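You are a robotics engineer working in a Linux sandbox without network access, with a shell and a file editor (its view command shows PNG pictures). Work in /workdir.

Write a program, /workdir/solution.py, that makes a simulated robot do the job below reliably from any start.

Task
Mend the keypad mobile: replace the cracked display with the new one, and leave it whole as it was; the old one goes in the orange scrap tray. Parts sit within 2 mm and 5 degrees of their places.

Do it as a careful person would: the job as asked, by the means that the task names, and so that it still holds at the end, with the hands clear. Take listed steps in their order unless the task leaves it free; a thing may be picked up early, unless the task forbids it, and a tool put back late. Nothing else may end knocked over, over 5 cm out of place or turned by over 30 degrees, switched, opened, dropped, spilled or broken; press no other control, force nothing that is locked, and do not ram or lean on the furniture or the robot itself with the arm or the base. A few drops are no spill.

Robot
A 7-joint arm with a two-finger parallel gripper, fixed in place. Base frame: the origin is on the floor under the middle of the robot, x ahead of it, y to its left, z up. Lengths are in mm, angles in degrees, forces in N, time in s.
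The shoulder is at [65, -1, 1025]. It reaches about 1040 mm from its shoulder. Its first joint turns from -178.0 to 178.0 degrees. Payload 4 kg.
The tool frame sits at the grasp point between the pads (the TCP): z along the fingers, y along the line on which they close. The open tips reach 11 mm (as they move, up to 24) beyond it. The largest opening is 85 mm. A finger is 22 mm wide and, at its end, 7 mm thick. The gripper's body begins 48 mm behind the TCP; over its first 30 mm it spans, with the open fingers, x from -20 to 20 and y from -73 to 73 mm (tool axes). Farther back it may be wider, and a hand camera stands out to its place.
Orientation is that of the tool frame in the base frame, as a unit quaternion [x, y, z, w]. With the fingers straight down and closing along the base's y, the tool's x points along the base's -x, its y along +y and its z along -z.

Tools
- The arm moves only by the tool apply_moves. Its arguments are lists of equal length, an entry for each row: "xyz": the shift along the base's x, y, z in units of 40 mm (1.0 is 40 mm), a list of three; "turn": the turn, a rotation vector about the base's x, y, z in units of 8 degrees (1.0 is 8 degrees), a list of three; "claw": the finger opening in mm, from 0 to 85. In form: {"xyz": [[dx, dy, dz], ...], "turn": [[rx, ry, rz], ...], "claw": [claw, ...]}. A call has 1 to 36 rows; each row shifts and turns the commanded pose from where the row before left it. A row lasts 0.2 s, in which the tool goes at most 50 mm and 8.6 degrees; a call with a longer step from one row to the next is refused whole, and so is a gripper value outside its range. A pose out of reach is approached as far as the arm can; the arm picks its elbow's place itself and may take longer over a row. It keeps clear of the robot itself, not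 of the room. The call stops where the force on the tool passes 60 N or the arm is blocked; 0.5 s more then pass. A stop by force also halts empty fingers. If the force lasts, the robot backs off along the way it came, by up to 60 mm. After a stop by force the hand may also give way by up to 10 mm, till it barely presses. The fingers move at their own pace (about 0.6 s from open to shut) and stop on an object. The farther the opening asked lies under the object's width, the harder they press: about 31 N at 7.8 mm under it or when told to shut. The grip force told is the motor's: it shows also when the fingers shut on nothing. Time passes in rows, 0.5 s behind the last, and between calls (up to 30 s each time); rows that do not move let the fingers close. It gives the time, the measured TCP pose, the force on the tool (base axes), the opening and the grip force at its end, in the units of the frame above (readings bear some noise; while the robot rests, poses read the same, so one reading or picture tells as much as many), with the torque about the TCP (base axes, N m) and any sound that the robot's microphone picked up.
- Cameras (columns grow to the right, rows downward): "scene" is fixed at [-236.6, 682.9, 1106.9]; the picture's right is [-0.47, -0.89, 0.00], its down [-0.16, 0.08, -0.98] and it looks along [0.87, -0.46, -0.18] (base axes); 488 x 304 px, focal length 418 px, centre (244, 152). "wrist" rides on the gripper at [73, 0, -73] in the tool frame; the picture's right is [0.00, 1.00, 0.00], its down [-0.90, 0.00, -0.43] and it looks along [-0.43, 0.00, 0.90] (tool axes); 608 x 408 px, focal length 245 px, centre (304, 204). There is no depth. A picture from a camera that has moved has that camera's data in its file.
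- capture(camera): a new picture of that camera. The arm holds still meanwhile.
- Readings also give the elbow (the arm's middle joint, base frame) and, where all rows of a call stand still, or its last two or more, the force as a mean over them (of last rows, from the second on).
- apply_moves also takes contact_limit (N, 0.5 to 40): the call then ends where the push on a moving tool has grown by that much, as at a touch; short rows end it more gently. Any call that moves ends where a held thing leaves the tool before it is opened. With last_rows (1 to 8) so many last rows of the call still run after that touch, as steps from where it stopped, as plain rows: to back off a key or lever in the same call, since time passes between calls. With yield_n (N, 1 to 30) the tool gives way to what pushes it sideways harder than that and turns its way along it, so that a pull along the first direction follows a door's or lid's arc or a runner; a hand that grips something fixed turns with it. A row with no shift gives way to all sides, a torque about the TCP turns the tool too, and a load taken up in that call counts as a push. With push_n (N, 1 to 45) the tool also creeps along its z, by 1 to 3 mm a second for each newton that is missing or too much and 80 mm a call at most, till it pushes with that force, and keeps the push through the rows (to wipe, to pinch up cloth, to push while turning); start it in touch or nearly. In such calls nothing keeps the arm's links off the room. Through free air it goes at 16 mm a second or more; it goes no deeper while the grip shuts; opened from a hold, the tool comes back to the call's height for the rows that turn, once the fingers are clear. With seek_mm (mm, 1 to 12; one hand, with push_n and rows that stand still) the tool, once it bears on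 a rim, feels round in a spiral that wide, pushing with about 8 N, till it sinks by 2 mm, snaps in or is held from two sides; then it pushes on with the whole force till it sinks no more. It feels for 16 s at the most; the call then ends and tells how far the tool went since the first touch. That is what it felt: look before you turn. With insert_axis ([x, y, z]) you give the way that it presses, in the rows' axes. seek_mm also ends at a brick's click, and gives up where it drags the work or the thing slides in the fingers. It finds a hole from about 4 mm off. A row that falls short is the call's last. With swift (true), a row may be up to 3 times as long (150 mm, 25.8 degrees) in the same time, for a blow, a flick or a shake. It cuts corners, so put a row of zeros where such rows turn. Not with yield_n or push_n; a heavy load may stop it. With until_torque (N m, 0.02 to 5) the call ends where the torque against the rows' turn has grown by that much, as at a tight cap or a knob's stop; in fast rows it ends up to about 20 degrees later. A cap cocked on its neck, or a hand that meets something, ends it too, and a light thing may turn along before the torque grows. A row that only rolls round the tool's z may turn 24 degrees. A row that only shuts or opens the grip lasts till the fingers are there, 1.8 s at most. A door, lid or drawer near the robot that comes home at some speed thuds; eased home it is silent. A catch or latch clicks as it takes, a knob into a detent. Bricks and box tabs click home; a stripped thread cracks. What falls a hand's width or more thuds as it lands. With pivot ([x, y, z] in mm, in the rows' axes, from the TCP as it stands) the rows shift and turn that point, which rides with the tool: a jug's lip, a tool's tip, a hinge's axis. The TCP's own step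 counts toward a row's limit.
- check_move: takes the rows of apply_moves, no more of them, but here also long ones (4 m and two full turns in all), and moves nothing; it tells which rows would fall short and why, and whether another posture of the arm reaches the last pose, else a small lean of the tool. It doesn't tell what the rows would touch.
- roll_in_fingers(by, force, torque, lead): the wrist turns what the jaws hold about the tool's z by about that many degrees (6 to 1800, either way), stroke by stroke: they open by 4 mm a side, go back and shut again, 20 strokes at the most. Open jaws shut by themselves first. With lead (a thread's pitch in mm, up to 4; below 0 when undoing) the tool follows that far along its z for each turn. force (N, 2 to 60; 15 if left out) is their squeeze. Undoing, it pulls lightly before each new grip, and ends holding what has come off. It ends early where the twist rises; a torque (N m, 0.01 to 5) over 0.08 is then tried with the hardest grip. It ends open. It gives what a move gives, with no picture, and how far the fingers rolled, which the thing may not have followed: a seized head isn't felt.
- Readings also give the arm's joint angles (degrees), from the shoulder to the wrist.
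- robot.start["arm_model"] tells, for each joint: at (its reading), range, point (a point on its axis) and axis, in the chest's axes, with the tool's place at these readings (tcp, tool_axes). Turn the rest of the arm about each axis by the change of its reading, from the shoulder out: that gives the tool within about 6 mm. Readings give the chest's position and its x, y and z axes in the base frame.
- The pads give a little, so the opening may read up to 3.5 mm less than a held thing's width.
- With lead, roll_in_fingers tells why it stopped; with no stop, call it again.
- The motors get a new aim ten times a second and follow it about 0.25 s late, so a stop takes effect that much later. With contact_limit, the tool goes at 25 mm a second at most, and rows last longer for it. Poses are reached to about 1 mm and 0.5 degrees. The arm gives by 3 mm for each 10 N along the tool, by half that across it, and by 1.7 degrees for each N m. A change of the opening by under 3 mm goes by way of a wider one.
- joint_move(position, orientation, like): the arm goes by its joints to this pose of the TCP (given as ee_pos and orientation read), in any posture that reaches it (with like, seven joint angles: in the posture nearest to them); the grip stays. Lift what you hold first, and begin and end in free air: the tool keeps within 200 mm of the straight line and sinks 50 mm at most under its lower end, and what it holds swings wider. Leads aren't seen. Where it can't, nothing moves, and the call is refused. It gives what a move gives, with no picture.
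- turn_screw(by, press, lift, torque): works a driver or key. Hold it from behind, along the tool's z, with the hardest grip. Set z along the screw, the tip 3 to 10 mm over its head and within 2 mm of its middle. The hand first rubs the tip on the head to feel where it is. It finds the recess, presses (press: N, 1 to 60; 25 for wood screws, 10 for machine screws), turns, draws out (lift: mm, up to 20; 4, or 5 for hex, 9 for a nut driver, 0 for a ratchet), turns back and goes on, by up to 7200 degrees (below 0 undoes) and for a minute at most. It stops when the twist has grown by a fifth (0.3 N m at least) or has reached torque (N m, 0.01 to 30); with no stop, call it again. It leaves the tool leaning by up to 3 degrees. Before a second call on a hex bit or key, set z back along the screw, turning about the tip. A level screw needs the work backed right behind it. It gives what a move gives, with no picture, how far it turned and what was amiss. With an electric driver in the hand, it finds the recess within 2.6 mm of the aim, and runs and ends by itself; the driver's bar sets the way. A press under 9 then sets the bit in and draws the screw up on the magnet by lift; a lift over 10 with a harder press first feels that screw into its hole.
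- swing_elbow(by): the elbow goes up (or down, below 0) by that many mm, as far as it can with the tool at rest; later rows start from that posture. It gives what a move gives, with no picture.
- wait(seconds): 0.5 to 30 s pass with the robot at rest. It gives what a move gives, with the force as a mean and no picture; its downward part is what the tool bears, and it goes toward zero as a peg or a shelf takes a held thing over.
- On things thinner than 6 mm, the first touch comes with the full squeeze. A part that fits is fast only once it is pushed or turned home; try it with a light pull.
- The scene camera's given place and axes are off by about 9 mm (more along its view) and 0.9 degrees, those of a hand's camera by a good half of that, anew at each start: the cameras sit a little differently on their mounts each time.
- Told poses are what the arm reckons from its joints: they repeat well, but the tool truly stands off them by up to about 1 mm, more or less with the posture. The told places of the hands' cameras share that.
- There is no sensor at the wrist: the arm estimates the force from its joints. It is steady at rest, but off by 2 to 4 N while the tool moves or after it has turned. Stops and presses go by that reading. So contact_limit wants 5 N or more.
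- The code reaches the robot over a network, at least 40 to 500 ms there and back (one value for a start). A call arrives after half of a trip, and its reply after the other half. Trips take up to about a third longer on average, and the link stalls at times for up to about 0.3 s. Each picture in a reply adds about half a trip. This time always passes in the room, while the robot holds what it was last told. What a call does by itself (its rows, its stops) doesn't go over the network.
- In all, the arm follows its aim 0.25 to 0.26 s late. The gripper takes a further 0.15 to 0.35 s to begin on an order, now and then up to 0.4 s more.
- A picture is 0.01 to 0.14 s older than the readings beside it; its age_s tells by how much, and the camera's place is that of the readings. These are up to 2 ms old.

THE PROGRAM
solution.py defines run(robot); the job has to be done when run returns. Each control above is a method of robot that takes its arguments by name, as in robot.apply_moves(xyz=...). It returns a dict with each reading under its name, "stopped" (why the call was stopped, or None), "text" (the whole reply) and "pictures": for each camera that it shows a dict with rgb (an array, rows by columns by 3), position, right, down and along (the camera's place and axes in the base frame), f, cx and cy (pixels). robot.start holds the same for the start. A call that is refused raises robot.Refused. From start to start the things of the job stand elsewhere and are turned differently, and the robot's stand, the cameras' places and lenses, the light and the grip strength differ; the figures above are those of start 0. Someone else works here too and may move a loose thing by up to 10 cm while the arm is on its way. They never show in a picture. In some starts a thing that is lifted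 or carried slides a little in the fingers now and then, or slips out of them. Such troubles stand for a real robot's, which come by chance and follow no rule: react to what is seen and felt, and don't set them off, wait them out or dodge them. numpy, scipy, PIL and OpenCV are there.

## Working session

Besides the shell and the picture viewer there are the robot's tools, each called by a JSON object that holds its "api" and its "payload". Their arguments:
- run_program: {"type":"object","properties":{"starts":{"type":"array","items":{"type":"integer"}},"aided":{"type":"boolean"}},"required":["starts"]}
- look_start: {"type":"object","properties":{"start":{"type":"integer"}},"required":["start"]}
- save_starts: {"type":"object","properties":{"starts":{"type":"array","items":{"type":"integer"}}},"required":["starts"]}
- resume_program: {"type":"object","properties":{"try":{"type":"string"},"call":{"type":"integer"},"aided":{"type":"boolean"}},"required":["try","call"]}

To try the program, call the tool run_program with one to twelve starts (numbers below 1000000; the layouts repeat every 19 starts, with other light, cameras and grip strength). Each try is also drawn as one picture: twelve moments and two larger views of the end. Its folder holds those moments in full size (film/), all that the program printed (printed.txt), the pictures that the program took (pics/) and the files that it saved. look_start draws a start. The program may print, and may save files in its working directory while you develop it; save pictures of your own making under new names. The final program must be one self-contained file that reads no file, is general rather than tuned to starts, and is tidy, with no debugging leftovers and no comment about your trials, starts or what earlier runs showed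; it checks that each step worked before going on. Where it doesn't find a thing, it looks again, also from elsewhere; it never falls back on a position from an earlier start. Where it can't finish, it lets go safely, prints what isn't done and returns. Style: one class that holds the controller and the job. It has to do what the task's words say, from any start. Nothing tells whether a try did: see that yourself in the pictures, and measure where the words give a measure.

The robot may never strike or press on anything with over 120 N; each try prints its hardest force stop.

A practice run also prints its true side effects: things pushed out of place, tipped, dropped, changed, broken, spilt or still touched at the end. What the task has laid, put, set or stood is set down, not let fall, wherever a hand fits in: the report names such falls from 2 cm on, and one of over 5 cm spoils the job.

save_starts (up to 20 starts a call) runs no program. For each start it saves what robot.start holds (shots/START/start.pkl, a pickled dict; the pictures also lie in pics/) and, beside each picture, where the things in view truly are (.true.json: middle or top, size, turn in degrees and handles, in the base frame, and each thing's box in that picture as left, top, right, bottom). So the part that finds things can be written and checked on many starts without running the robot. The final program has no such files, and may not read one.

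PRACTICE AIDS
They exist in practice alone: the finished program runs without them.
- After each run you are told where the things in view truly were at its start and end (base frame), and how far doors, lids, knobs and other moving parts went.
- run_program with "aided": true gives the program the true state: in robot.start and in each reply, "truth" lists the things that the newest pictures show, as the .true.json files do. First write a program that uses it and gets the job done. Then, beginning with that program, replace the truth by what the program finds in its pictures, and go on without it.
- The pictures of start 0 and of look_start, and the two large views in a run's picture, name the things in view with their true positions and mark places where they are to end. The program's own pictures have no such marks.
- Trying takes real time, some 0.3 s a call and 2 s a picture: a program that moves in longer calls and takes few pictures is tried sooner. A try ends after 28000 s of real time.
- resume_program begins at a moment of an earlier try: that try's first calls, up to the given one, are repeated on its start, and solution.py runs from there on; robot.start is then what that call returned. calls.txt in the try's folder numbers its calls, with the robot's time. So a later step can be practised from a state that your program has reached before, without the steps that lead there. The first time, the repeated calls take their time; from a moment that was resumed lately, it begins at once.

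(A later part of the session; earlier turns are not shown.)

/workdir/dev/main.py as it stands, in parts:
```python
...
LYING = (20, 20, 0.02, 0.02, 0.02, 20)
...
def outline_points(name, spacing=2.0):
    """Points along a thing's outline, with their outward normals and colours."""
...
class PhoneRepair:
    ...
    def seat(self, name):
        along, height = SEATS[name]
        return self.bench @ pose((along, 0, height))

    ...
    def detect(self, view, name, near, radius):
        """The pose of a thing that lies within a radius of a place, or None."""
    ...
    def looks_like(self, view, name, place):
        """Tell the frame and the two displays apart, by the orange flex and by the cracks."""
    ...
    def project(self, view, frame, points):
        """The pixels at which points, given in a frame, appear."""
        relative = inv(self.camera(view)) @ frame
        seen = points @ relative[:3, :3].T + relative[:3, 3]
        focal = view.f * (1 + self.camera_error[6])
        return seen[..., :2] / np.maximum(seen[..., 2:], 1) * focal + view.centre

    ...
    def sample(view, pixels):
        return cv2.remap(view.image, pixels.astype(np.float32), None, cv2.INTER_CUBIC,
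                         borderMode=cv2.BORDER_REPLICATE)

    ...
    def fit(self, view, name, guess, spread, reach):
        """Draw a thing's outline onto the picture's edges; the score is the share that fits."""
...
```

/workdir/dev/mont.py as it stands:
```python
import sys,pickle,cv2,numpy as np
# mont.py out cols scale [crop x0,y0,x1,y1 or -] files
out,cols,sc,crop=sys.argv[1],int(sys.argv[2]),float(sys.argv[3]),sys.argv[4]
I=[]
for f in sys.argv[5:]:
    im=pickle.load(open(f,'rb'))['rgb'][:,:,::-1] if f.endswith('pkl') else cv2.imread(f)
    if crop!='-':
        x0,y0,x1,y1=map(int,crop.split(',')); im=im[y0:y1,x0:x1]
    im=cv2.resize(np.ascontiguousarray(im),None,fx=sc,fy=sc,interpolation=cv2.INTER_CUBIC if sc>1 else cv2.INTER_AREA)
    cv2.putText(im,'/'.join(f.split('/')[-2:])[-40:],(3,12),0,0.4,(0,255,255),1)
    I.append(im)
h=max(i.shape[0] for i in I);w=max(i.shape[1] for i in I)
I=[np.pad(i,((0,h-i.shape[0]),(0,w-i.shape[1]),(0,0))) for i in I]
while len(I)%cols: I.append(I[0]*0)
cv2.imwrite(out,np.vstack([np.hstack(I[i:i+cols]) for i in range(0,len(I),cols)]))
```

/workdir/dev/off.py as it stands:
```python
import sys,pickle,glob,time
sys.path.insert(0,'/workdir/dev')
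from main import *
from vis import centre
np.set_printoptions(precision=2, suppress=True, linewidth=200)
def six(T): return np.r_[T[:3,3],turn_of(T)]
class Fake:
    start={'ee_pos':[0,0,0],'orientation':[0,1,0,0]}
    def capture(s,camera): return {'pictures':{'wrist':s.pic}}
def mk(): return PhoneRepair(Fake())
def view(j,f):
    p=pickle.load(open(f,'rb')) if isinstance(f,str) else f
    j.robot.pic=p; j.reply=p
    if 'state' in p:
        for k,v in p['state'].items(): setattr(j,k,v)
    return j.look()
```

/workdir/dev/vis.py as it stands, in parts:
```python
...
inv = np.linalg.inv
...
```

```bash
cd /workdir && cut -c1-190 runs/011_start2/log.txt | sed -n 25,290p | grep -v "descend" | cut -c1-175 | head -190
```

```text
30 44.3       TRUE keypad [-26.9   0.3  26.9] yaw 0.0 tilt 0 [824.0, 831.0]
30 44.3       TRUE cover [-0.0  0.2 26.9] yaw 0.0 tilt 0 [824.0, 830.0]
30 44.3       TRUE cracked [26.1 -0.5 25.9] yaw 0.0 tilt 0 [824.0, 827.0]
30 44.3       TRUE rest [183.8 -11.3   5.9] yaw 5.0 tilt 0 [800.0, 813.0]
30 44.3       TRUE tray [300.5  -5.1  10.9] yaw 0.0 tilt 0 [800.0, 822.0]
30 44.3       TRUE leaflet [-33.1 153.7 132.9] yaw 0.0 tilt 0 [800.0, 1065.0]
30 44.3 DETECT new display -> [182.8 -12.0  16.2  -0.0   0.0   5.0]
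31 47.6    . find_supplies/search/travel [312.0 -20.6 124.6   7.4  -3.0   0.3] F [-0.1 -0.8 -0.1] w 84.7 0.1
32 47.6 DETECT tray -> [298.5  -6.0  22.0   0.0   0.0 179.9]
33 51.6    . free_spot/travel [-130.4  -45.1  159.5    0.1    0.0    0.0] F [-0.1 -0.9 -1.0] w 84.7 0.0
34 51.6 FREE_SPOT cover -> [-151.0  -20.0    0.0    0.0    0.0    0.0]
35 53.9    . pick/locate/travel [ 0.1  0.2 67.0  0.1  0.1  0.2] F [ 0.7 -0.4 -1.5] w 60.1 0.1
36 53.9 DETECT cover -> [-0.0  0.2 29.6  0.0 -0.0 -0.0]
37 56.4    . pick/travel [ 0.1  0.8 67.0  0.1  0.0  0.0] F [-0.5 -0.1 -0.7] w 53.9 0.1
43 62.8    . pick [ 0.3  0.5 45.8  0.1  0.1  0.0] F [ 1.3 -0.9  0.0] w 53.9 0.0
44 64.2    . pick/grip [ 0.1 -0.2 47.2 -0.3  0.0  0.0] F [ 1.3 -4.6  1.6] w 46.9 29.4
45 65.4    . pick/grip [ 0.1 -0.2 47.2 -0.3  0.0  0.0] F [ 1.3 -5.4  1.4] w 46.9 43.9
46 67.2    . pick [ 0.2  0.0 52.8 -0.3  0.0  0.0] F [ 1.4 -1.4  0.5] w 46.9 43.4 heard: pop
47 68.2    . pick/rise [ 0.1 -0.1 59.0 -0.1 -0.0  0.0] F [ 0.5 -0.5 -0.6] w 46.9 43.8
48 68.2       TRUE frame [26.1 -0.5 26.9] yaw 0.0 tilt 0 [825.0, 828.0]
48 68.2       TRUE cover [-0.0  0.2 38.9] yaw 0.0 tilt 0 [836.0, 842.0]
48 68.2 CHECK_HOLD -> True in hand [ -0.3   0.5 -17.8  -0.0   0.1  -0.0]
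48 68.2 PICK cover -> True
49 71.3    . set_down/carry/travel [-150.3  -19.7   59.4   -0.1   -0.0    0.0] F [ 1.4 -1.1  0.4] w 46.9 43.7
50 71.3       TRUE cover [-150.7  -20.1   38.9] yaw 0.0 tilt 0 [836.0, 842.0]
50 71.3 CHECK_HOLD -> True in hand [ -0.5   0.1 -17.9  -0.0   0.1   0.0]
53 77.2    . set_down/touch [-150.1  -19.6   23.0   -0.3    0.0    0.0] F [-0.4 -0.6  1.0] w 46.9 44.0 stopped in row 6: the force on the tool changed by as much as was asked;
54 78.2    . set_down/touch [-150.1  -19.8   23.0   -0.1   -0.0    0.0] F [-0.7 -0.3  3.4] w 46.9 44.2
55 79.6    . set_down/release/grip [-150.2  -20.2   20.6   -0.1   -0.0    0.0] F [-0.6  0.1  0.6] w 52.8 0.0
56 81.2    . set_down/release [-150.1  -20.2   31.6   -0.1    0.1    0.0] F [-0.4 -1.2  0.5] w 52.8 0.1
56 81.2 SET_DOWN -> True
57 82.4    . free_spot/travel/rise [-149.1  -20.2   67.3   -0.1    0.1    0.0] F [-0.8 -0.6  1.3] w 52.8 0.0
58 83.8    . free_spot/travel [-129.3  -46.0  159.6    0.4   -0.3    0.0] F [-0.9 -1.1  0.4] w 85.1 0.1
59 83.8       TRUE cover [-150.0  -19.4    2.9] yaw 0.0 tilt 0 [800.0, 806.0]
59 83.8 FREE_SPOT frame -> [-247.0  -48.0    0.0    0.0    0.0    0.0]
60 86.1    . pick/locate/travel [26.2 -0.0 68.6  0.1 -0.1  0.2] F [-0.6 -0.8  1.2] w 60.5 0.1
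61 86.1 DETECT frame -> [  41.3   -0.3    2.8    0.0    0.0 -179.7]
62 92.4    . pick/locate/travel [  42.0   -0.8   67.8    0.1   -0.2 -179.7] F [1.6 1.3 4.5] w 60.5 0.1
63 92.4 DETECT frame -> [26.1  2.3 27.8  0.0  0.0  0.3]
64 98.6    . pick/locate/travel [28.0  1.1 68.0  0.3 -0.4  0.4] F [0.1 0.1 0.2] w 60.5 0.1
65 98.6 DETECT frame -> [26.2 -0.0 27.8 -0.0 -0.0  0.4]
66 100.9    . pick/travel [27.8 -1.4 68.1  0.2 -0.4  0.3] F [-0.9  0.1  1.5] w 44.4 0.1
72 107.5    . pick [26.0 -0.2 45.8  0.2 -0.4  0.4] F [ 1.3 -0.8  1.3] w 44.4 0.3
73 109.3    . pick/grip [25.9 -0.4 47.3  0.1 -0.3  0.3] F [-0.1 -0.6  3.1] w 37.2 30.3
74 111.0    . pick/grip [25.9 -0.4 47.3  0.1 -0.3  0.2] F [-0.1 -0.5  3.8] w 36.7 43.6
75 112.8    . pick [25.9  0.1 52.7  0.1 -0.3  0.3] F [ 0.6 -0.2 -1.1] w 36.7 43.8 heard: pop
76 113.8    . pick/rise [25.6 -0.7 61.4  0.1 -0.3  0.3] F [ 0.8 -0.0  0.1] w 36.7 43.9
77 113.8       TRUE frame [26.1 -0.5 40.9] yaw 0.0 tilt 0 [839.0, 842.0]
77 113.8 CHECK_HOLD -> True in hand [  0.4   0.6 -19.5   0.0  -0.0  -0.0]
77 113.8 PICK frame -> True
78 118.1    . set_down/carry/travel [-245.6  -49.4   61.1    0.1   -0.3    0.3] F [-0.5 -0.2 -1.0] w 36.7 43.9
79 118.1       TRUE frame [-245.5  -49.6   40.9] yaw 0.0 tilt 0 [839.0, 842.0]
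79 118.1 CHECK_HOLD -> True in hand [ -0.2   0.4 -19.5   0.0  -0.2   0.0]
82 124.2    . set_down/touch [-247.2  -48.7   23.3    0.2    0.3    0.3] F [-0.0 -0.3  0.6] w 36.7 43.4 stopped in row 6: the force on the tool changed by as much as was asked
83 125.2    . set_down/touch [-247.2  -48.6   23.2    0.3    0.2    0.3] F [-0.1 -0.6  3.1] w 36.7 44.0
84 126.8    . set_down/release/grip [-246.7  -48.5   22.3    0.2    0.3   -0.4] F [-1.3  0.6  2.2] w 43.1 0.8
85 128.4    . set_down/release [-246.7  -48.3   31.6    0.3    0.2   -0.3] F [0.1 0.4 0.3] w 42.9 0.0
85 128.4 SET_DOWN -> True
86 129.6    . locate/travel/rise [-246.9  -48.9   68.4    0.4    0.3   -0.3] F [-0.2  1.5 -1.0] w 42.9 0.1
87 131.8    . pick/locate/travel [25.7  0.5 67.1 -0.1 -0.0 -0.4] F [0.6 1.2 0.4] w 60.1 0.0
88 131.8 DETECT cracked display -> [25.8  0.1 27.2 -0.0 -0.0  0.2]
89 134.1    . pick/travel [26.5  0.3 67.8  0.0 -0.4 -0.5] F [1.3 0.9 0.3] w 40.7 0.0
95 140.6    . pick [26.1  0.6 46.6 -0.0 -0.3  0.0] F [-1.3  0.5  0.5] w 40.7 0.0
96 142.2    . pick/grip [26.1 -0.1 48.3  0.1 -0.2  0.0] F [-1.7 -0.6  2.4] w 34.1 25.0
97 144.0    . pick [25.8 -0.0 53.7  0.1 -0.3  0.0] F [-1.6  0.4 -0.1] w 34.1 26.0
98 145.0    . pick/rise [25.5 -0.4 60.7 -0.0 -0.3  0.0] F [-1.2  0.6 -0.7] w 34.1 25.6
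99 145.0       TRUE cracked [26.1 -0.5 37.9] yaw 0.0 tilt 0 [837.0, 840.0]
99 145.0 CHECK_HOLD -> True in hand [  0.4   0.8 -21.1  -0.0  -0.5   0.1]
99 145.0 PICK cracked display -> True
100 149.3    . set_down/carry/travel [299.4  -6.7  60.5   6.7  -2.4  -0.6] F [-3.3  1.1  0.0] w 34.1 24.9
101 149.3       TRUE cracked [300.5  -3.7  38.9] yaw -1.0 tilt 7 [834.0, 843.0]
101 149.3 CHECK_HOLD -> True in hand [  0.5   0.7 -21.1  -0.0  -0.8   0.1]
104 155.1    . set_down/touch [298.4  -6.7  29.9   5.4  -1.7  -0.0] F [-1.1 -1.4  1.2] w 34.1 25.6 stopped in row 6: the force on the tool changed by as much as was asked; the
105 156.1    . set_down/touch [298.4  -6.5  29.9   5.5  -1.8  -0.0] F [-1.0 -0.8  2.2] w 34.1 25.3
106 157.6    . set_down/release/grip [298.4  -6.5  29.1   5.4  -1.7  -0.0] F [-0.4  0.4  2.1] w 40.0 0.1
107 159.2    . set_down/release [298.8  -6.7  38.2   5.5  -1.8  -0.0] F [-0.4 -1.2 -0.3] w 40.0 0.0
107 159.2 SET_DOWN -> True
107 159.2 SCRAP cracked display -> True
108 160.4    . locate/travel/rise [298.2  -7.3  67.8   6.5  -2.0  -0.1] F [-0.1 -0.5 -0.1] w 40.0 0.0
109 161.8    . pick/locate/travel [183.0 -13.0  67.3   0.3  -0.1   4.7] F [-0.2 -1.2 -0.3] w 60.1 0.0
110 161.8       TRUE cracked [299.1  -6.5   5.9] yaw 0.0 tilt 0 [804.0, 807.0]
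110 161.8       TRUE tray [299.8  -8.6  10.9] yaw 0.0 tilt 0 [800.0, 822.0]
110 161.8 DETECT new display -> [183.0 -12.2  16.2   0.0  -0.0   4.8]
111 164.1    . pick/travel [183.2 -12.2  67.7   0.3   0.1   4.7] F [ 0.1 -1.2  0.5] w 41.1 0.1
115 169.0    . pick [183.4 -11.9  34.8   0.3   0.2   4.7] F [ 0.1 -0.6 -1.1] w 41.1 0.0
116 170.6    . pick/grip [183.5 -11.8  35.3   0.3   0.1   4.7] F [-0.4 -0.6 -1.0] w 34.1 28.1
117 172.4    . pick [183.5 -11.9  42.4   0.3   0.1   4.7] F [-1.0 -0.6 -2.5] w 34.1 28.0
118 173.6    . pick/rise [183.3 -12.1  61.7   0.3   0.1   4.7] F [-0.7  0.7 -1.1] w 34.1 28.5
119 173.6       TRUE new [183.1 -12.0  40.9] yaw 5.0 tilt 1 [839.0, 843.0]
119 173.6 CHECK_HOLD -> True in hand [  0.4   0.4 -19.1   0.0  -0.6   0.0]
119 173.6 PICK new display -> True
120 176.7    . lay_in_seat/carry/travel [26.3 -1.3 60.6  0.1  0.4 -0.1] F [-0.7  0.7  0.4] w 34.1 27.8
121 176.7       TRUE new [25.4 -1.2 40.9] yaw 0.0 tilt 1 [839.0, 843.0]
121 176.7 CHECK_HOLD -> True in hand [ -0.4   0.7 -19.1   0.0  -1.0  -0.0]
129 186.0    . lay_in_seat/release/grip [27.6 -0.6 47.3  0.1  1.2  0.1] F [ 0.8 -0.8  0.4] w 40.0 0.1
130 187.6    . lay_in_seat/release [27.6 -0.3 58.4  0.1  1.2  0.1] F [ 0.4 -1.7 -1.4] w 40.0 0.1
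131 188.6    . locate/travel/rise [27.6 -0.6 67.8  0.1  1.2  0.1] F [ 0.7 -0.3 -1.5] w 40.0 0.1
132 190.1    . lay_in_seat/locate/travel [26.5 -0.6 68.1  0.3  0.2  0.0] F [ 0.8 -0.4 -0.3] w 60.1 0.1
133 190.1       TRUE new [26.9  0.2 25.9] yaw 0.0 tilt 0 [824.0, 827.0]
133 190.1 DETECT new display -> [26.0  0.2 27.2 -0.0 -0.0 -0.3]
133 190.1 LAY_IN_SEAT new display -> True
134 193.1    . pick/locate/travel [-246.4  -48.4   67.5    0.3   -0.0    0.0] F [ 0.6 -1.0 -0.7] w 60.1 0.0
135 193.1       TRUE frame [-246.9  -48.2    0.9] yaw 0.0 tilt 0 [800.0, 803.0]
135 193.1 DETECT frame -> [-246.6  -47.4    2.8    0.0   -0.0   -0.3]
136 195.4    . pick/travel [-246.3  -48.2   67.9    0.3    0.2   -0.5] F [-0.4 -1.3 -0.2] w 44.0 0.1
144 204.8    . pick [-246.6  -47.0   22.3    0.3    0.1   -0.5] F [1.0 1.3 2.3] w 44.0 0.0
145 206.6    . pick/grip [-246.7  -48.1   23.3    0.2    0.2   -0.5] F [0.3 0.7 3.8] w 36.7 25.8
146 208.4    . pick [-246.4  -47.4   28.2    0.3    0.2   -0.5] F [0.6 1.1 0.5] w 36.7 26.0
147 210.0    . pick/rise [-246.6  -47.9   61.6    0.3    0.2   -0.5] F [0.8 1.6 0.3] w 36.7 25.9
148 210.0       TRUE frame [-246.9  -48.2   38.9] yaw 0.0 tilt 0 [838.0, 841.0]
148 210.0 CHECK_HOLD -> True in hand [ -0.3   0.5 -20.6  -0.0  -0.4   0.4]
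148 210.0 PICK frame -> True
149 214.2    . snap_on/carry/travel [26.8 -0.7 61.5  0.3  0.4 -0.4] F [-0.6  1.1  0.3] w 36.7 25.9
150 214.2       TRUE frame [26.8 -1.2 38.9] yaw 0.0 tilt 0 [837.0, 840.0]
150 214.2 CHECK_HOLD -> True in hand [ -0.3  -0.4 -20.6  -0.1  -1.3   0.2]
155 221.2    . snap_on [26.8  0.7 50.8  0.1  0.9 -0.5] F [ 0.8 -2.3  6.7] w 36.7 25.5
156 223.9    . snap_on/wiggle [26.6  1.0 50.8  0.1  0.9 -0.5] F [-0.1 -2.5  5.5] w 36.7 26.1
157 226.7    . snap_on/wiggle [26.8  0.7 50.8  0.1  0.9 -0.5] F [ 0.3 -3.3  5.7] w 36.7 25.6
158 229.5    . snap_on/wiggle [27.4  1.3 50.8  0.1  1.0 -0.4] F [-0.6 -2.2  6.7] w 36.7 26.8
159 231.5    . snap_on/release/grip [26.9  2.0 50.4 -0.0  1.0 -0.4] F [-0.8 -0.1  0.4] w 43.1 0.1
160 233.1    . snap_on/release [27.1  0.8 55.6 -0.0  1.0 -0.4] F [ 0.4 -1.1 -0.4] w 43.1 0.1
161 234.1    . locate/travel/rise [26.9  0.6 67.2 -0.0  1.0 -0.4] F [ 0.1 -0.1  0.1] w 43.1 0.1
162 235.6    . snap_on/locate/travel [27.9 -0.1 68.2  0.3 -0.0 -0.4] F [-0.4 -0.6 -0.5] w 60.1 0.1
163 235.6       TRUE new [26.1 -0.5 25.9] yaw 0.0 tilt 0 [824.0, 827.0]
163 235.6       TRUE frame [26.1 -0.5 27.9] yaw 0.0 tilt 0 [827.0, 830.0]
163 235.6 DETECT frame -> [44.3 -0.4  2.8 -0.0  0.0 -0.3]
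164 237.6    . snap_on/locate/travel [45.2 -1.3 67.6  0.3 -0.0 -0.4] F [ 1.6 -0.8  0.4] w 60.1 0.1
165 237.6 DETECT frame -> [47.8  1.4  6.8 -0.0 -0.0 89.9]
165 237.6 SNAP_ON frame -> False
166 242.0    . pick/locate/travel [49.2  0.7 67.6  0.1  0.3 90.0] F [-2.6 -3.7 -4.3] w 60.1 0.0
167 242.0 DETECT frame -> [ 29.2   0.9  27.8  -0.0  -0.0 179.9]
168 245.3    . pick/locate/travel [ 46.7  -0.9  67.6   0.3  -0.0 100.7] F [-1.8 -4.9 -4.1] w 60.1 0.0 out of reach, approached as far as the arm can: row 2 (row 2: joint 7 at 
169 245.3 DETECT frame -> [  32.6   -4.8   33.8   -0.0   -0.0 -179.4]
170 247.6    . pick/travel [ 46.6  -1.0  67.3   0.3  -0.1 101.2] F [-2.6 -4.0 -4.7] w 44.0 0.0 out of reach, approached as far as the arm can: row 1 (row 1: joint 7 at its end
172 249.6    . pick [ 46.3  -1.3  52.5   0.3  -0.1 101.4] F [-0.2  0.1 -0.2] w 44.0 0.1
173 251.2    . pick/grip [ 46.3  -1.3  52.6   0.5  -0.1 101.7] F [-0.6 -0.4  0.4] w 33.2 0.2
174 252.8    . pick/grip [ 46.3  -1.3  52.6   0.5  -0.1 101.7] F [-0.5 -0.2  0.0] w 44.0 0.1
174 252.8 PICK frame -> False
175 253.8    . locate/travel/rise [ 46.5  -1.5  68.0   0.3  -0.0 101.7] F [0.6 0.3 0.0] w 44.0 0.2
176 255.2    . pick/locate/travel [ 46.4  -1.4  68.1   0.3  -0.1 101.7] F [ 0.4  0.2 -0.4] w 60.1 0.0 out of reach, approached as far as the arm can: row 1 (row 1: joint 7 at 
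177 255.2       TRUE frame [26.1 -0.5 27.9] yaw -1.0 tilt 0 [827.0, 830.0]
177 255.2 DETECT frame -> [25.5  1.1 27.8  0.0 -0.0 -1.1]
178 259.4    . pick/travel [24.8  0.6 67.1 -0.2 -0.3 -0.9] F [2.4 2.5 4.0] w 44.0 0.1
185 266.8    . pick [26.0  1.1 46.8 -0.2 -0.3 -1.1] F [0.1 0.5 0.8] w 44.0 0.0
186 268.7    . pick/grip [25.6  0.6 47.7 -0.4 -0.3 -1.1] F [0.8 0.5 2.6] w 37.2 26.7
187 270.5    . pick [25.3  1.2 53.5 -0.4 -0.3 -1.1] F [ 0.2  1.6 -0.1] w 37.2 26.1
188 271.5    . pick/rise [25.5  1.3 60.9 -0.3 -0.2 -1.1] F [ 0.7  0.1 -0.1] w 37.2 25.9
189 271.5       TRUE new [26.1 -0.5 25.9] yaw -1.0 tilt 0 [824.0, 827.0]
189 271.5       TRUE frame [26.1  0.9 40.9] yaw -1.0 tilt 1 [840.0, 843.0]
189 271.5 CHECK_HOLD -> True in hand [  0.1   0.5 -18.6  -0.5  -0.4  -0.0]
189 271.5 PICK frame -> True
190 273.2    . snap_on/carry/travel [25.4 -1.3 61.0  0.4  0.3  0.3] F [0.4 0.8 1.1] w 37.2 26.5
191 273.2       TRUE frame [25.4 -1.2 40.9] yaw 1.0 tilt 1 [839.0, 843.0]
191 273.2 CHECK_HOLD -> True in hand [  0.2   0.2 -18.6  -0.5  -0.4   0.3]
195 279.5    . snap_on [25.9 -0.3 47.5  0.4  0.2 -0.3] F [ 0.9 -1.3  6.4] w 37.2 25.5
196 282.3    . snap_on/wiggle [25.9 -0.3 47.5  0.4  0.2 -0.3] F [ 0.4 -0.8  6.9] w 37.2 26.0
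197 285.1    . snap_on/wiggle [25.9 -0.3 47.5  0.4  0.2 -0.3] F [ 2.1 -0.0  7.1] w 37.2 26.4
198 287.9    . snap_on/wiggle [25.9 -0.4 47.5  0.4  0.3 -0.3] F [-0.3 -1.3  6.3] w 36.7 26.1
199 289.9    . snap_on/release/grip [25.9 -0.6 47.5  0.4  0.3 -0.3] F [ 0.3 -0.4 -1.2] w 43.1 0.0
200 291.5    . snap_on/release [26.1 -0.5 52.8  0.4  0.3 -0.3] F [ 0.7 -1.0 -0.8] w 43.1 0.0
201 292.5    . locate/travel/rise [26.6 -0.2 67.8  0.4  0.3 -0.3] F [ 0.4  0.6 -1.8] w 43.1 0.1
202 294.0    . snap_on/locate/travel [25.6 -0.2 68.0 -0.0 -0.3  0.3] F [-0.6 -0.2 -1.7] w 60.5 0.0
203 294.0       TRUE new [26.1 -0.5 25.9] yaw 0.0 tilt 0 [824.0, 827.0]
203 294.0       TRUE frame [26.1 -0.5 27.9] yaw 0.0 tilt 0 [827.0, 830.0]
203 294.0 DETECT frame -> [  45.0    0.1    2.8    0.0    0.0 -179.8]
204 300.3    . snap_on/locate/travel [  45.1   -0.4   68.1   -0.1    0.3 -179.6] F [1.8 2.1 2.3] w 60.5 0.0
205 300.3 DETECT frame -> [  30.8    2.9   27.8    0.0    0.0 -179.8]
206 302.2    . snap_on/locate/travel [  31.2    2.4   67.5   -0.1    0.2 -179.6] F [2.3 1.3 2.5] w 60.5 0.0
207 302.2 DETECT frame -> [ 31.1   2.9  27.8  -0.0   0.0 179.8]
207 302.2 SNAP_ON frame -> False
208 304.1    . pick/locate/travel [  30.9    2.4   67.5   -0.1    0.3 -180.0] F [2.6 2.2 2.6] w 60.5 0.0
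209 304.1 DETECT frame -> [24.7  2.7 27.8 -0.0  0.0  0.2]
210 311.3    . pick/travel [27.0  2.0 67.2  0.1 -0.2 76.7] F [-0.8 -0.6 -0.5] w 44.4 0.0 out of reach, approached as far as the arm can: row 14 (row 14: joint 7 at its end (1 
212 313.5    . pick [26.9  2.4 50.4  0.3 -0.3 75.8] F [ 2.1 -0.2  4.4] w 44.0 0.1 heard: snap
212 313.5 PICK frame -> False
213 314.7    . locate/travel/rise [27.3  2.1 68.1  0.1 -0.2 75.8] F [ 0.4 -0.4 -0.8] w 44.4 0.1
214 316.2    . pick/locate/travel [27.3  1.5 68.1  0.1 -0.2 75.2] F [ 1.3 -1.8 -0.9] w 60.5 0.3 out of reach, approached as far as the arm can: row 1 (row 1: joint 7 at its en
215 316.2       TRUE frame [26.1 -0.5 26.9] yaw 0.0 tilt 0 [825.0, 828.0]
215 316.2 DETECT frame -> [26.1  0.3 27.8  0.0 -0.0  0.1]
216 318.6    . pick/travel [27.3  1.5 68.3 -0.0 -0.3 74.7] F [ 1.8 -1.3 -0.3] w 44.4 0.1 out of reach, approached as far as the arm can: row 1 (row 1: joint 7 at its end (1 is
218 320.7    . pick [27.7  0.6 50.3  0.5 -0.6 74.2] F [-1.8  0.1  4.6] w 44.4 1.4
218 320.7 PICK frame -> False
219 321.7    . locate/travel/rise [27.5  0.3 68.3  0.5 -0.5 74.2] F [-0.4  0.8 -0.4] w 44.4 0.1
220 323.1    . pick/locate/travel [27.7  0.3 68.4  0.6 -0.4 74.2] F [-0.5  0.4  0.5] w 60.5 0.0 out of reach, approached as far as the arm can: row 1 (row 1: joint 7 at its en
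221 323.1 DETECT frame -> [26.3  0.5 27.8  0.0 -0.0  0.1]
222 325.5    . pick/travel [27.5 -1.0 67.8  0.6 -0.4 73.7] F [-1.1  0.8 -0.6] w 44.4 0.0 out of reach, approached as far as the arm can: row 1 (row 1: joint 7 at its end (1 is
224 327.5    . pick [28.3 -1.6 50.5  0.5 -0.6 73.2] F [-0.1 -3.2  8.1] w 44.4 0.7
224 327.5 PICK frame -> False
225 328.5    . locate/travel/rise [27.7 -1.2 67.0  0.6 -0.4 73.2] F [ 0.4 -0.7 -1.5] w 44.0 0.0
226 330.0    . pick/locate/travel [28.1 -2.2 67.8  0.6 -0.5 72.7] F [-0.1 -0.4  0.0] w 60.5 0.1 out of reach, approached as far as the arm can: row 1 (row 1: joint 7 at its en
```

View /workdir/runs/011_start1/film.png

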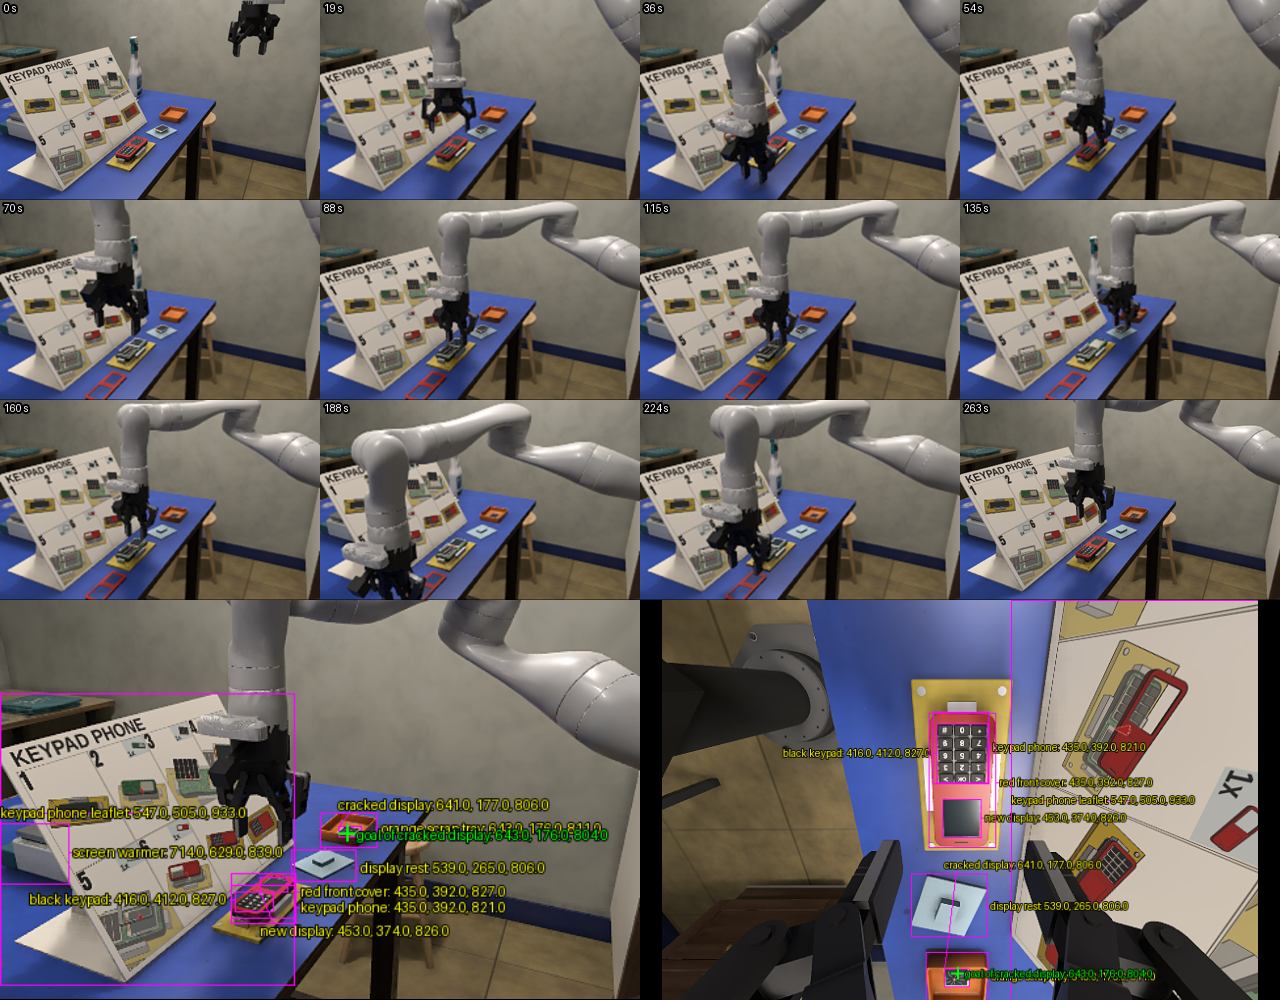

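```bash
cd /workdir && for s in 1 18; do echo == $s; grep -E "snap|SNAP|DETECT|TRUE tray|TRUE rest" runs/011_start$s/log.txt | cut -c1-150; done; echo == 9; grep -E "DETECT|ADJUST" runs/011_start9/log.txt | cut -c1-150; echo; sed -n '/^100 /,/^107 /p;/^151 /,/^155 /p' runs/011_start2/log.txt | cut -c1-170
```

```text
== 1
30 39.3       TRUE rest [164.2 -15.3   6.0] yaw -17.0 tilt 0 [800.0, 813.0]
30 39.3       TRUE tray [299.9  -3.7  11.0] yaw 0.0 tilt 0 [800.0, 822.0]
30 39.3 DETECT new display -> [163.5 -16.4  16.2   0.0  -0.0 -17.7]
32 42.1 DETECT tray -> [ 298.0   -6.0   22.0   -0.0   -0.0 -179.9]
36 46.8 DETECT cover -> [ 0.3 -0.1 29.6  0.0 -0.0 -0.0]
59 72.1 DETECT frame -> [51.5  1.7  6.8  0.0 -0.0 89.8]
61 75.7 DETECT frame -> [  32.7    0.3   27.8   -0.0   -0.0 -179.9]
63 78.6 DETECT frame -> [26.1  0.5 27.8  0.0  0.0  0.1]
84 107.5 DETECT cracked display -> [26.4  0.2 27.2 -0.0 -0.0  0.2]
104 131.3       TRUE tray [300.6  -4.4  11.0] yaw 0.0 tilt 0 [800.0, 822.0]
104 131.3 DETECT new display -> [163.9 -17.0  16.2  -0.0  -0.0 -17.3]
130 156.9 DETECT new display -> [26.5  0.9 27.2  0.0 -0.0  0.1]
132 158.2 DETECT new display -> [26.6  1.0 27.2  0.0 -0.0  0.1]
158 182.1 DETECT new display -> [26.3 -0.4 27.2  0.0 -0.0  0.4]
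160 184.6 DETECT frame -> [-249.4  -19.5    2.8    0.0   -0.0    0.1]
171 199.6    . snap_on/carry/travel [26.1  0.7 60.5 -0.0  0.4 -0.2] F [-1.2 -0.4 -1.5] w 37.2 20.2
173 200.9    . snap_on/descend [25.6  0.8 54.4  0.0  0.3 -0.2] F [ 2.2 -0.3  0.1] w 37.2 19.9
174 201.7    . snap_on/descend [25.3 -0.2 52.1  0.0  0.3 -0.7] F [ 2.3 -0.8 -1.1] w 37.2 19.8
175 202.5    . snap_on/descend [25.2  0.5 50.4 -0.1  0.3 -0.2] F [ 3.0 -1.4 -0.2] w 37.2 19.9
176 203.3    . snap_on/descend [24.9  0.5 51.2 -0.0  0.4 -0.2] F [ 2.3 -0.7  0.4] w 37.2 19.5
177 204.1    . snap_on/descend [25.3  0.3 49.9  0.0  0.3 -0.7] F [ 3.0 -1.8  0.2] w 37.2 20.2
178 204.9    . snap_on/descend [25.3  0.4 50.0  0.0  0.3 -0.2] F [ 3.1 -1.7  0.4] w 37.2 19.8
179 205.7    . snap_on/descend [23.9  0.1 51.2  0.0  0.3 -0.2] F [ 2.4 -1.6 -0.1] w 37.2 19.9
180 206.4    . snap_on/descend [25.6 -0.4 50.1  0.0  0.3 -0.7] F [ 2.1 -1.3  1.4] w 37.2 20.0
181 208.4    . snap_on [25.8 -0.2 47.7  0.1  0.1 -0.7] F [ 2.7 -1.8  8.4] w 37.2 19.7 heard: snap
182 210.7    . snap_on/release/grip [25.8 -0.2 47.7  0.0  0.3 -0.7] F [ 2.3 -0.3  0.9] w 43.6 0.0
183 212.1    . snap_on/release [25.9 -0.3 53.7  0.0  0.3 -0.7] F [3.8 1.1 0.0] w 43.6 0.1
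185 214.1    . snap_on/locate/travel [28.0 -0.3 68.0  0.0  0.3 -0.7] F [ 1.1 -0.7  1.8] w 60.4 0.1
186 214.1 DETECT frame -> [49.7  1.4  6.8  0.0 -0.0 89.6]
187 217.6    . snap_on/locate/travel [49.8  1.6 67.3  0.1  0.0 89.6] F [-2.1  0.5  0.9] w 60.4 0.1
188 217.6 DETECT frame -> [  32.8    0.3   27.8    0.0   -0.0 -179.7]
189 219.9    . snap_on/locate/travel [ 42.0   1.5  68.4   0.1   0.1 131.8] F [-0.2  0.8  2.2] w 60.4 0.0 out of reach, approached as far as the arm ca
190 219.9 DETECT frame -> [26.1  0.2 27.8  0.0  0.0 -0.2]
190 219.9 SNAP_ON frame -> True
192 224.4 DETECT cover -> [-151.4  -19.7    5.6   -0.0   -0.0   -0.0]
203 238.7    . snap_on/carry/travel [ 0.7 -0.2 58.6 -0.1  0.2  0.3] F [ 2.3 -0.8 -0.6] w 46.8 19.4
205 240.1    . snap_on/descend [ 0.5  0.1 51.9 -0.3  0.5  0.4] F [-0.2 -0.2  1.5] w 46.8 19.2
206 240.9    . snap_on/descend [-0.3 -0.4 50.7 -0.3  0.5  0.4] F [-1.0  0.3  1.5] w 46.8 19.6
207 241.7    . snap_on/descend [-0.3 -0.3 47.8 -0.3  0.4  0.4] F [ 0.8 -0.8  0.4] w 46.8 19.3
208 242.5    . snap_on/descend [-0.5 -0.5 49.0 -0.3  0.5 -0.2] F [ 0.2 -0.9  0.5] w 46.8 19.9
209 243.3    . snap_on/descend [-0.7 -0.4 49.1 -0.3  0.5  0.4] F [ 0.8 -0.8  0.2] w 46.8 19.4
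210 244.1    . snap_on/descend [-0.0  0.4 47.8 -0.3  0.4  0.4] F [-0.6  0.4  0.5] w 46.8 20.1
211 244.8    . snap_on/descend [-0.4  0.5 48.9 -0.3  0.5 -0.2] F [-1.0  1.8 -0.1] w 46.8 20.0
212 245.6    . snap_on/descend [-0.3 -0.2 48.0 -0.3  0.4 -0.2] F [1.5 2.2 1.3] w 46.8 19.9
213 247.6    . snap_on [-0.1  0.2 46.9 -0.2  0.5 -0.2] F [2.5 1.5 8.8] w 46.8 20.2
214 250.2    . snap_on/wiggle [-0.3  0.3 46.9 -0.2  0.5 -0.2] F [1.6 0.9 9.6] w 46.8 19.7
215 252.8    . snap_on/wiggle [-0.2  0.4 46.9 -0.2  0.5 -0.2] F [3.0 0.4 8.7] w 46.8 20.0
216 255.4    . snap_on/wiggle [ 0.7 -0.1 45.2 -0.0  0.4 -0.2] F [3.0 1.9 6.1] w 46.8 19.5 heard: snap
217 257.4    . snap_on/release/grip [ 0.7 -0.1 45.2 -0.2  0.4 -0.2] F [-0.1  2.5  0.8] w 53.2 0.0
218 258.8    . snap_on/release [-0.5 -0.8 52.2 -0.2  0.4 -0.2] F [-1.1 -0.4  0.8] w 53.2 0.0
220 260.9    . snap_on/locate/travel [ 1.3  0.5 67.5  0.0  0.0 -0.2] F [-0.9  2.1  1.9] w 60.0 0.0
221 260.9 DETECT cover -> [ 0.6 -0.1 29.6  0.0 -0.0 -0.3]
221 260.9 SNAP_ON cover -> True
== 18
34 48.1       TRUE rest [176.4 -27.6   6.2] yaw 17.0 tilt 0 [800.0, 813.0]
34 48.1       TRUE tray [299.5  -4.9  11.2] yaw 0.0 tilt 0 [800.0, 822.0]
34 48.1 DETECT new display -> [175.9 -28.3  16.2  -0.0   0.0  17.4]
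36 51.2 DETECT tray -> [ 298.1   -5.0   22.0   -0.0   -0.0 -180.0]
40 56.6 DETECT cover -> [ 0.1 -0.1 29.6  0.0 -0.0  0.0]
64 87.4 DETECT frame -> [30.5  1.0  6.8  0.0  0.0 90.3]
70 97.4 DETECT frame -> [26.3  0.3 27.8 -0.0 -0.0  0.1]
91 129.1 DETECT cracked display -> [26.1 -0.0 27.2 -0.0 -0.0  0.2]
111 156.4       TRUE tray [300.2  -5.6  11.2] yaw 0.0 tilt 0 [800.0, 822.0]
111 156.4 DETECT new display -> [176.5 -28.3  16.2   0.0  -0.0  17.2]
132 181.8 DETECT new display -> [26.2  0.1 27.2 -0.0 -0.0 -0.5]
134 184.7 DETECT frame -> [-248.6  -46.8    2.8   -0.0   -0.0    0.0]
144 200.7    . snap_on/carry/travel [25.2 -0.1 61.1 -0.2  0.4  0.1] F [-0.6  1.1 -0.9] w 36.8 8.1
146 202.7    . snap_on/descend [25.1 -1.1 54.1 -0.3  0.5  0.5] F [ 1.1 -0.2 -0.5] w 36.8 8.2
147 203.6    . snap_on/descend [25.3  1.0 53.8 -0.3  0.5  0.5] F [ 0.2 -0.1 -0.8] w 36.8 8.7
148 204.5    . snap_on/descend [25.0 -0.2 51.2 -0.3  0.5  0.0] F [ 0.2  0.4 -0.6] w 36.8 8.5
149 205.4    . snap_on/descend [25.2  0.5 50.3 -0.4  0.4  0.0] F [ 0.0 -0.6 -2.3] w 36.8 8.5
150 206.4    . snap_on/descend [25.4  0.6 52.2 -0.3  0.5  0.0] F [ 0.5 -0.1 -1.2] w 36.8 9.3
151 207.3    . snap_on/descend [25.4  0.6 51.1 -0.3  0.5  0.0] F [ 0.5  0.1 -0.6] w 36.8 8.2
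152 208.3    . snap_on/descend [24.5  0.3 51.2 -0.3  0.5  0.5] F [ 0.2 -0.1 -0.9] w 36.8 8.2
153 209.3    . snap_on/descend [25.3  0.6 51.1 -0.3  0.5  0.0] F [-0.4 -0.1 -0.5] w 36.8 7.6
154 211.4    . snap_on [25.1  0.3 48.8 -0.2  0.5  0.0] F [-0.4 -1.8  6.0] w 36.8 7.9 heard: snap
155 213.2    . snap_on/release/grip [25.1  0.3 48.7 -0.2  0.5  0.0] F [-0.7  0.4 -0.1] w 42.2 0.1
156 214.7    . snap_on/release [25.2 -0.2 55.1 -0.2  0.5  0.0] F [ 0.1 -0.5 -1.5] w 42.2 0.0
158 217.1    . snap_on/locate/travel [26.2 -1.1 67.3 -0.2  0.5  0.0] F [-0.8 -1.2 -1.2] w 60.5 0.1
159 217.1 DETECT frame -> [26.3 -0.1 27.8 -0.0 -0.0 -0.1]
159 217.1 SNAP_ON frame -> True
161 219.6 DETECT cover -> [-151.4  -19.4    5.6   -0.0    0.0   -0.1]
176 239.9    . snap_on/carry/travel [-0.6 -0.2 59.0 -0.3  0.6  0.4] F [ 0.1 -1.3  1.3] w 46.7 7.7
178 241.5    . snap_on/descend [-0.5 -0.0 51.6 -0.5  1.0  0.4] F [0.4 0.4 0.8] w 46.7 7.8
179 242.5    . snap_on/descend [-0.4 -0.0 51.2 -0.5  1.0  0.4] F [0.1 0.2 0.4] w 46.7 8.9
180 243.4    . snap_on/descend [-1.3  0.3 48.6 -0.5  0.9 -0.2] F [ 1.3  0.8 -0.8] w 46.7 8.2
181 244.3    . snap_on/descend [-1.2  0.3 49.2 -0.5  0.9  0.3] F [ 1.6  0.6 -0.7] w 46.7 8.4
182 246.5    . snap_on [-0.6  0.5 45.9 -0.4  0.8  0.3] F [ 2.2 -1.3  3.7] w 46.7 8.2 heard: snap
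183 248.4    . snap_on/release/grip [-0.6  0.5 45.8 -0.4  1.0  0.3] F [ 0.6 -0.8 -0.2] w 52.5 0.1
184 249.9    . snap_on/release [-1.5 -0.5 53.4 -0.4  1.0  0.3] F [ 0.1 -0.5 -0.8] w 52.5 0.0
186 252.4    . snap_on/locate/travel [ 1.0 -0.1 67.4 -0.1  0.5  0.3] F [-0.4  1.1 -1.4] w 60.5 0.2
187 252.4 DETECT cover -> [ 0.1  0.2 29.6  0.0  0.0  0.3]
187 252.4 SNAP_ON cover -> True
== 9
17 18.4 ADJUST -> 0.920704845814978 err [-1.1  6.8 -2.0  0.4 -0.2 -0.4  0.6] [364.1 392.7 812.6   0.0   0.0 -44.9]
25 30.3 ADJUST -> 0.9243759177679882 err [-1.1  1.4  9.1  0.4 -0.2 -0.4  0.7] [364.1 392.7 800.2   0.0   0.0 -44.9]
27 32.6 DETECT new display -> [158.2 -38.6  16.2  -0.0   0.0  10.9]
29 35.0 DETECT tray -> [297.9  -6.6  22.0   0.0   0.0 179.9]
33 39.5 DETECT cover -> [ 0.5 -0.0 29.6  0.0 -0.0 -0.0]
58 67.0 DETECT frame -> [51.9  1.4  6.8  0.0  0.0 89.8]
60 70.4 DETECT frame -> [26.3  0.2 27.8  0.0 -0.0  0.1]
62 73.8 DETECT frame -> [51.8  1.6  6.8  0.0  0.0 90.0]
64 77.2 DETECT frame -> [  22.6    0.2   27.8   -0.0    0.0 -179.6]

100 149.3    . set_down/carry/travel [299.4  -6.7  60.5   6.7  -2.4  -0.6] F [-3.3  1.1  0.0] w 34.1 24.9
101 149.3       TRUE cracked [300.5  -3.7  38.9] yaw -1.0 tilt 7 [834.0, 843.0]
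101 149.3 CHECK_HOLD -> True in hand [  0.5   0.7 -21.1  -0.0  -0.8   0.1]
102 151.9    . set_down/descend [299.4  -5.9  34.9   5.9  -1.7  -0.6] F [ 1.0 -0.4  0.6] w 34.1 25.9
103 152.9    . set_down/descend [298.5  -6.7  33.2   5.4  -1.7  -0.0] F [ 2.0  0.3 -0.6] w 34.1 25.8
104 155.1    . set_down/touch [298.4  -6.7  29.9   5.4  -1.7  -0.0] F [-1.1 -1.4  1.2] w 34.1 25.6 stopped in row 6: the force on the tool changed by as much as was asked
105 156.1    . set_down/touch [298.4  -6.5  29.9   5.5  -1.8  -0.0] F [-1.0 -0.8  2.2] w 34.1 25.3
106 157.6    . set_down/release/grip [298.4  -6.5  29.1   5.4  -1.7  -0.0] F [-0.4  0.4  2.1] w 40.0 0.1
107 159.2    . set_down/release [298.8  -6.7  38.2   5.5  -1.8  -0.0] F [-0.4 -1.2 -0.3] w 40.0 0.0
151 216.0    . snap_on/descend [28.0 -0.2 54.9 -0.0  1.2 -0.5] F [ 0.9 -0.6 -0.4] w 36.7 26.3
152 217.0    . snap_on/descend [26.4 -0.1 54.3  0.1  1.2 -0.4] F [ 0.5  0.5 -0.5] w 36.7 26.1
153 218.0    . snap_on/descend [26.8 -0.3 50.9 -0.0  1.2  0.0] F [ 1.1  0.9 -0.2] w 36.7 25.8
154 219.0    . snap_on/descend [26.9  0.5 51.3 -0.0  1.2 -0.4] F [ 0.8 -0.5 -0.7] w 36.7 26.2
155 221.2    . snap_on [26.8  0.7 50.8  0.1  0.9 -0.5] F [ 0.8 -2.3  6.7] w 36.7 25.5
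```

```bash
cd /workdir && ls runs/011_start9/*.pkl | tail -8; python3 dev/mont.py v/a.png 4 2.4 234,150,374,310 runs/011_start2/p_{061,063,065,163,203,215}_locate.pkl $(ls runs/011_start9/*locate.pkl | tail -4) $(ls runs/011_start1/*locate.pkl | sed -n '2p') $(ls runs/011_start18/*locate.pkl | sed -n '2p')
```

```text
runs/011_start9/p_033_locate.pkl
runs/011_start9/p_045_check_hold.pkl
runs/011_start9/p_047_check_hold.pkl
runs/011_start9/p_056_free_spot.pkl
runs/011_start9/p_058_locate.pkl
runs/011_start9/p_060_locate.pkl
runs/011_start9/p_062_locate.pkl
runs/011_start9/p_064_locate.pkl
```

View /workdir/v/a.png

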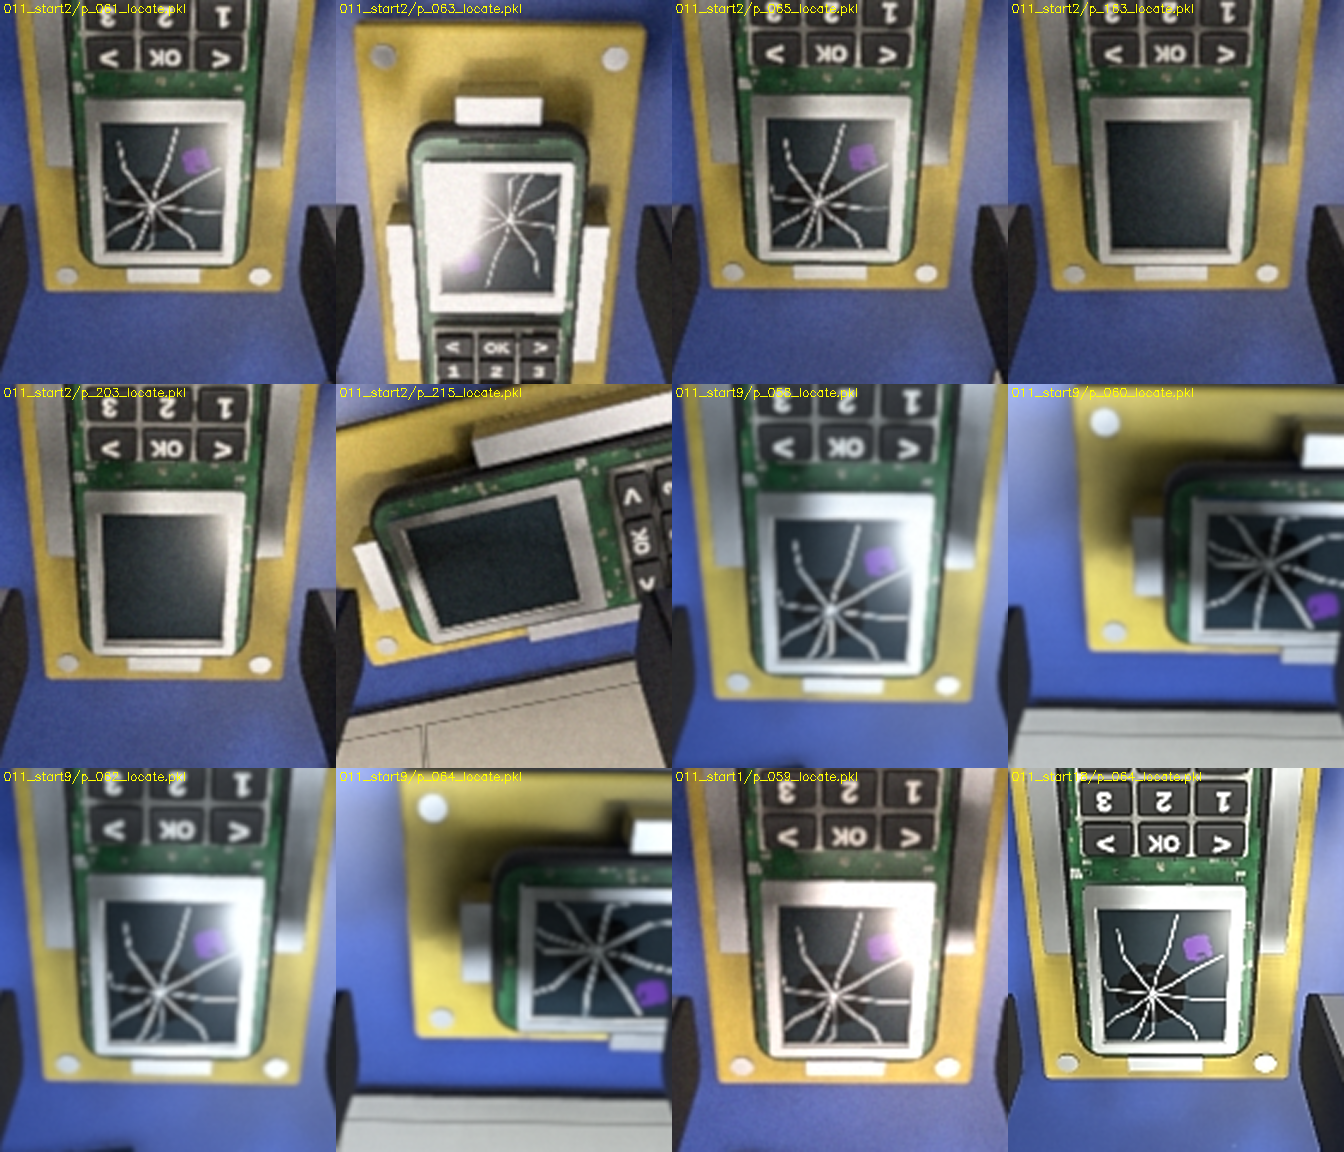

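```bash
cd /workdir/dev && cat > t2.py <<'E'
from off import *
import glob
j=mk()
fs=['../runs/011_start18/p_064_locate.pkl','../runs/011_start18/p_091_locate.pkl','../runs/011_start18/p_134_locate.pkl','../runs/011_start18/p_159_locate.pkl','../runs/011_start18/p_132_locate.pkl','../runs/011_start18/p_111_locate.pkl']
names=['frame','cracked display','frame','frame','new display','new display']
out=[]
for f,n in zip(fs,names):
    v=view(j,f)
    pl=j.detect(v,n,j.places[n],25) if ('134' in f or '111' in f) else j.seat(n)
    ft=j.fit(v,n,pl,LYING,3); print(n,six(inv(j.bench)@ft.pose),ft.score,j.looks_like(v,n,ft.pose))
    S=8
    x,y=np.meshgrid(np.arange(-30*S,30*S+1)/S,np.arange(-25*S,25*S+1)/S)
    im=j.sample(v,j.project(v,pl,np.dstack([x,y,0*x]))).clip(0,255).astype(np.uint8)[:,:,::-1].copy()
    for p in outline_points(n)[0]: cv2.circle(im,(int((p[0]+30)*S),int((p[1]+25)*S)),1,(0,0,255),-1)
    out.append(im)
cv2.imwrite('../v/a.png',np.vstack([np.hstack(out[:3]),np.hstack(out[3:])]))
E
python3 t2.py
```

```text
frame [26.37  0.08 27.8  -0.   -0.    0.09] 0.6294841867777434 True
cracked display [26.13 -0.03 27.2  -0.   -0.    0.19] 0.7925470231330258 True
frame [-248.56  -46.85    2.8    -0.     -0.      0.04] 0.9249911747714339 True
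frame [26.32 -0.13 27.8  -0.   -0.   -0.06] 0.6969183993566178 True
new display [26.23  0.08 27.2  -0.   -0.   -0.47] 0.843002151629682 True
new display [176.44 -28.32  16.2    0.    -0.    17.3 ] 0.7629502550620253 True
```

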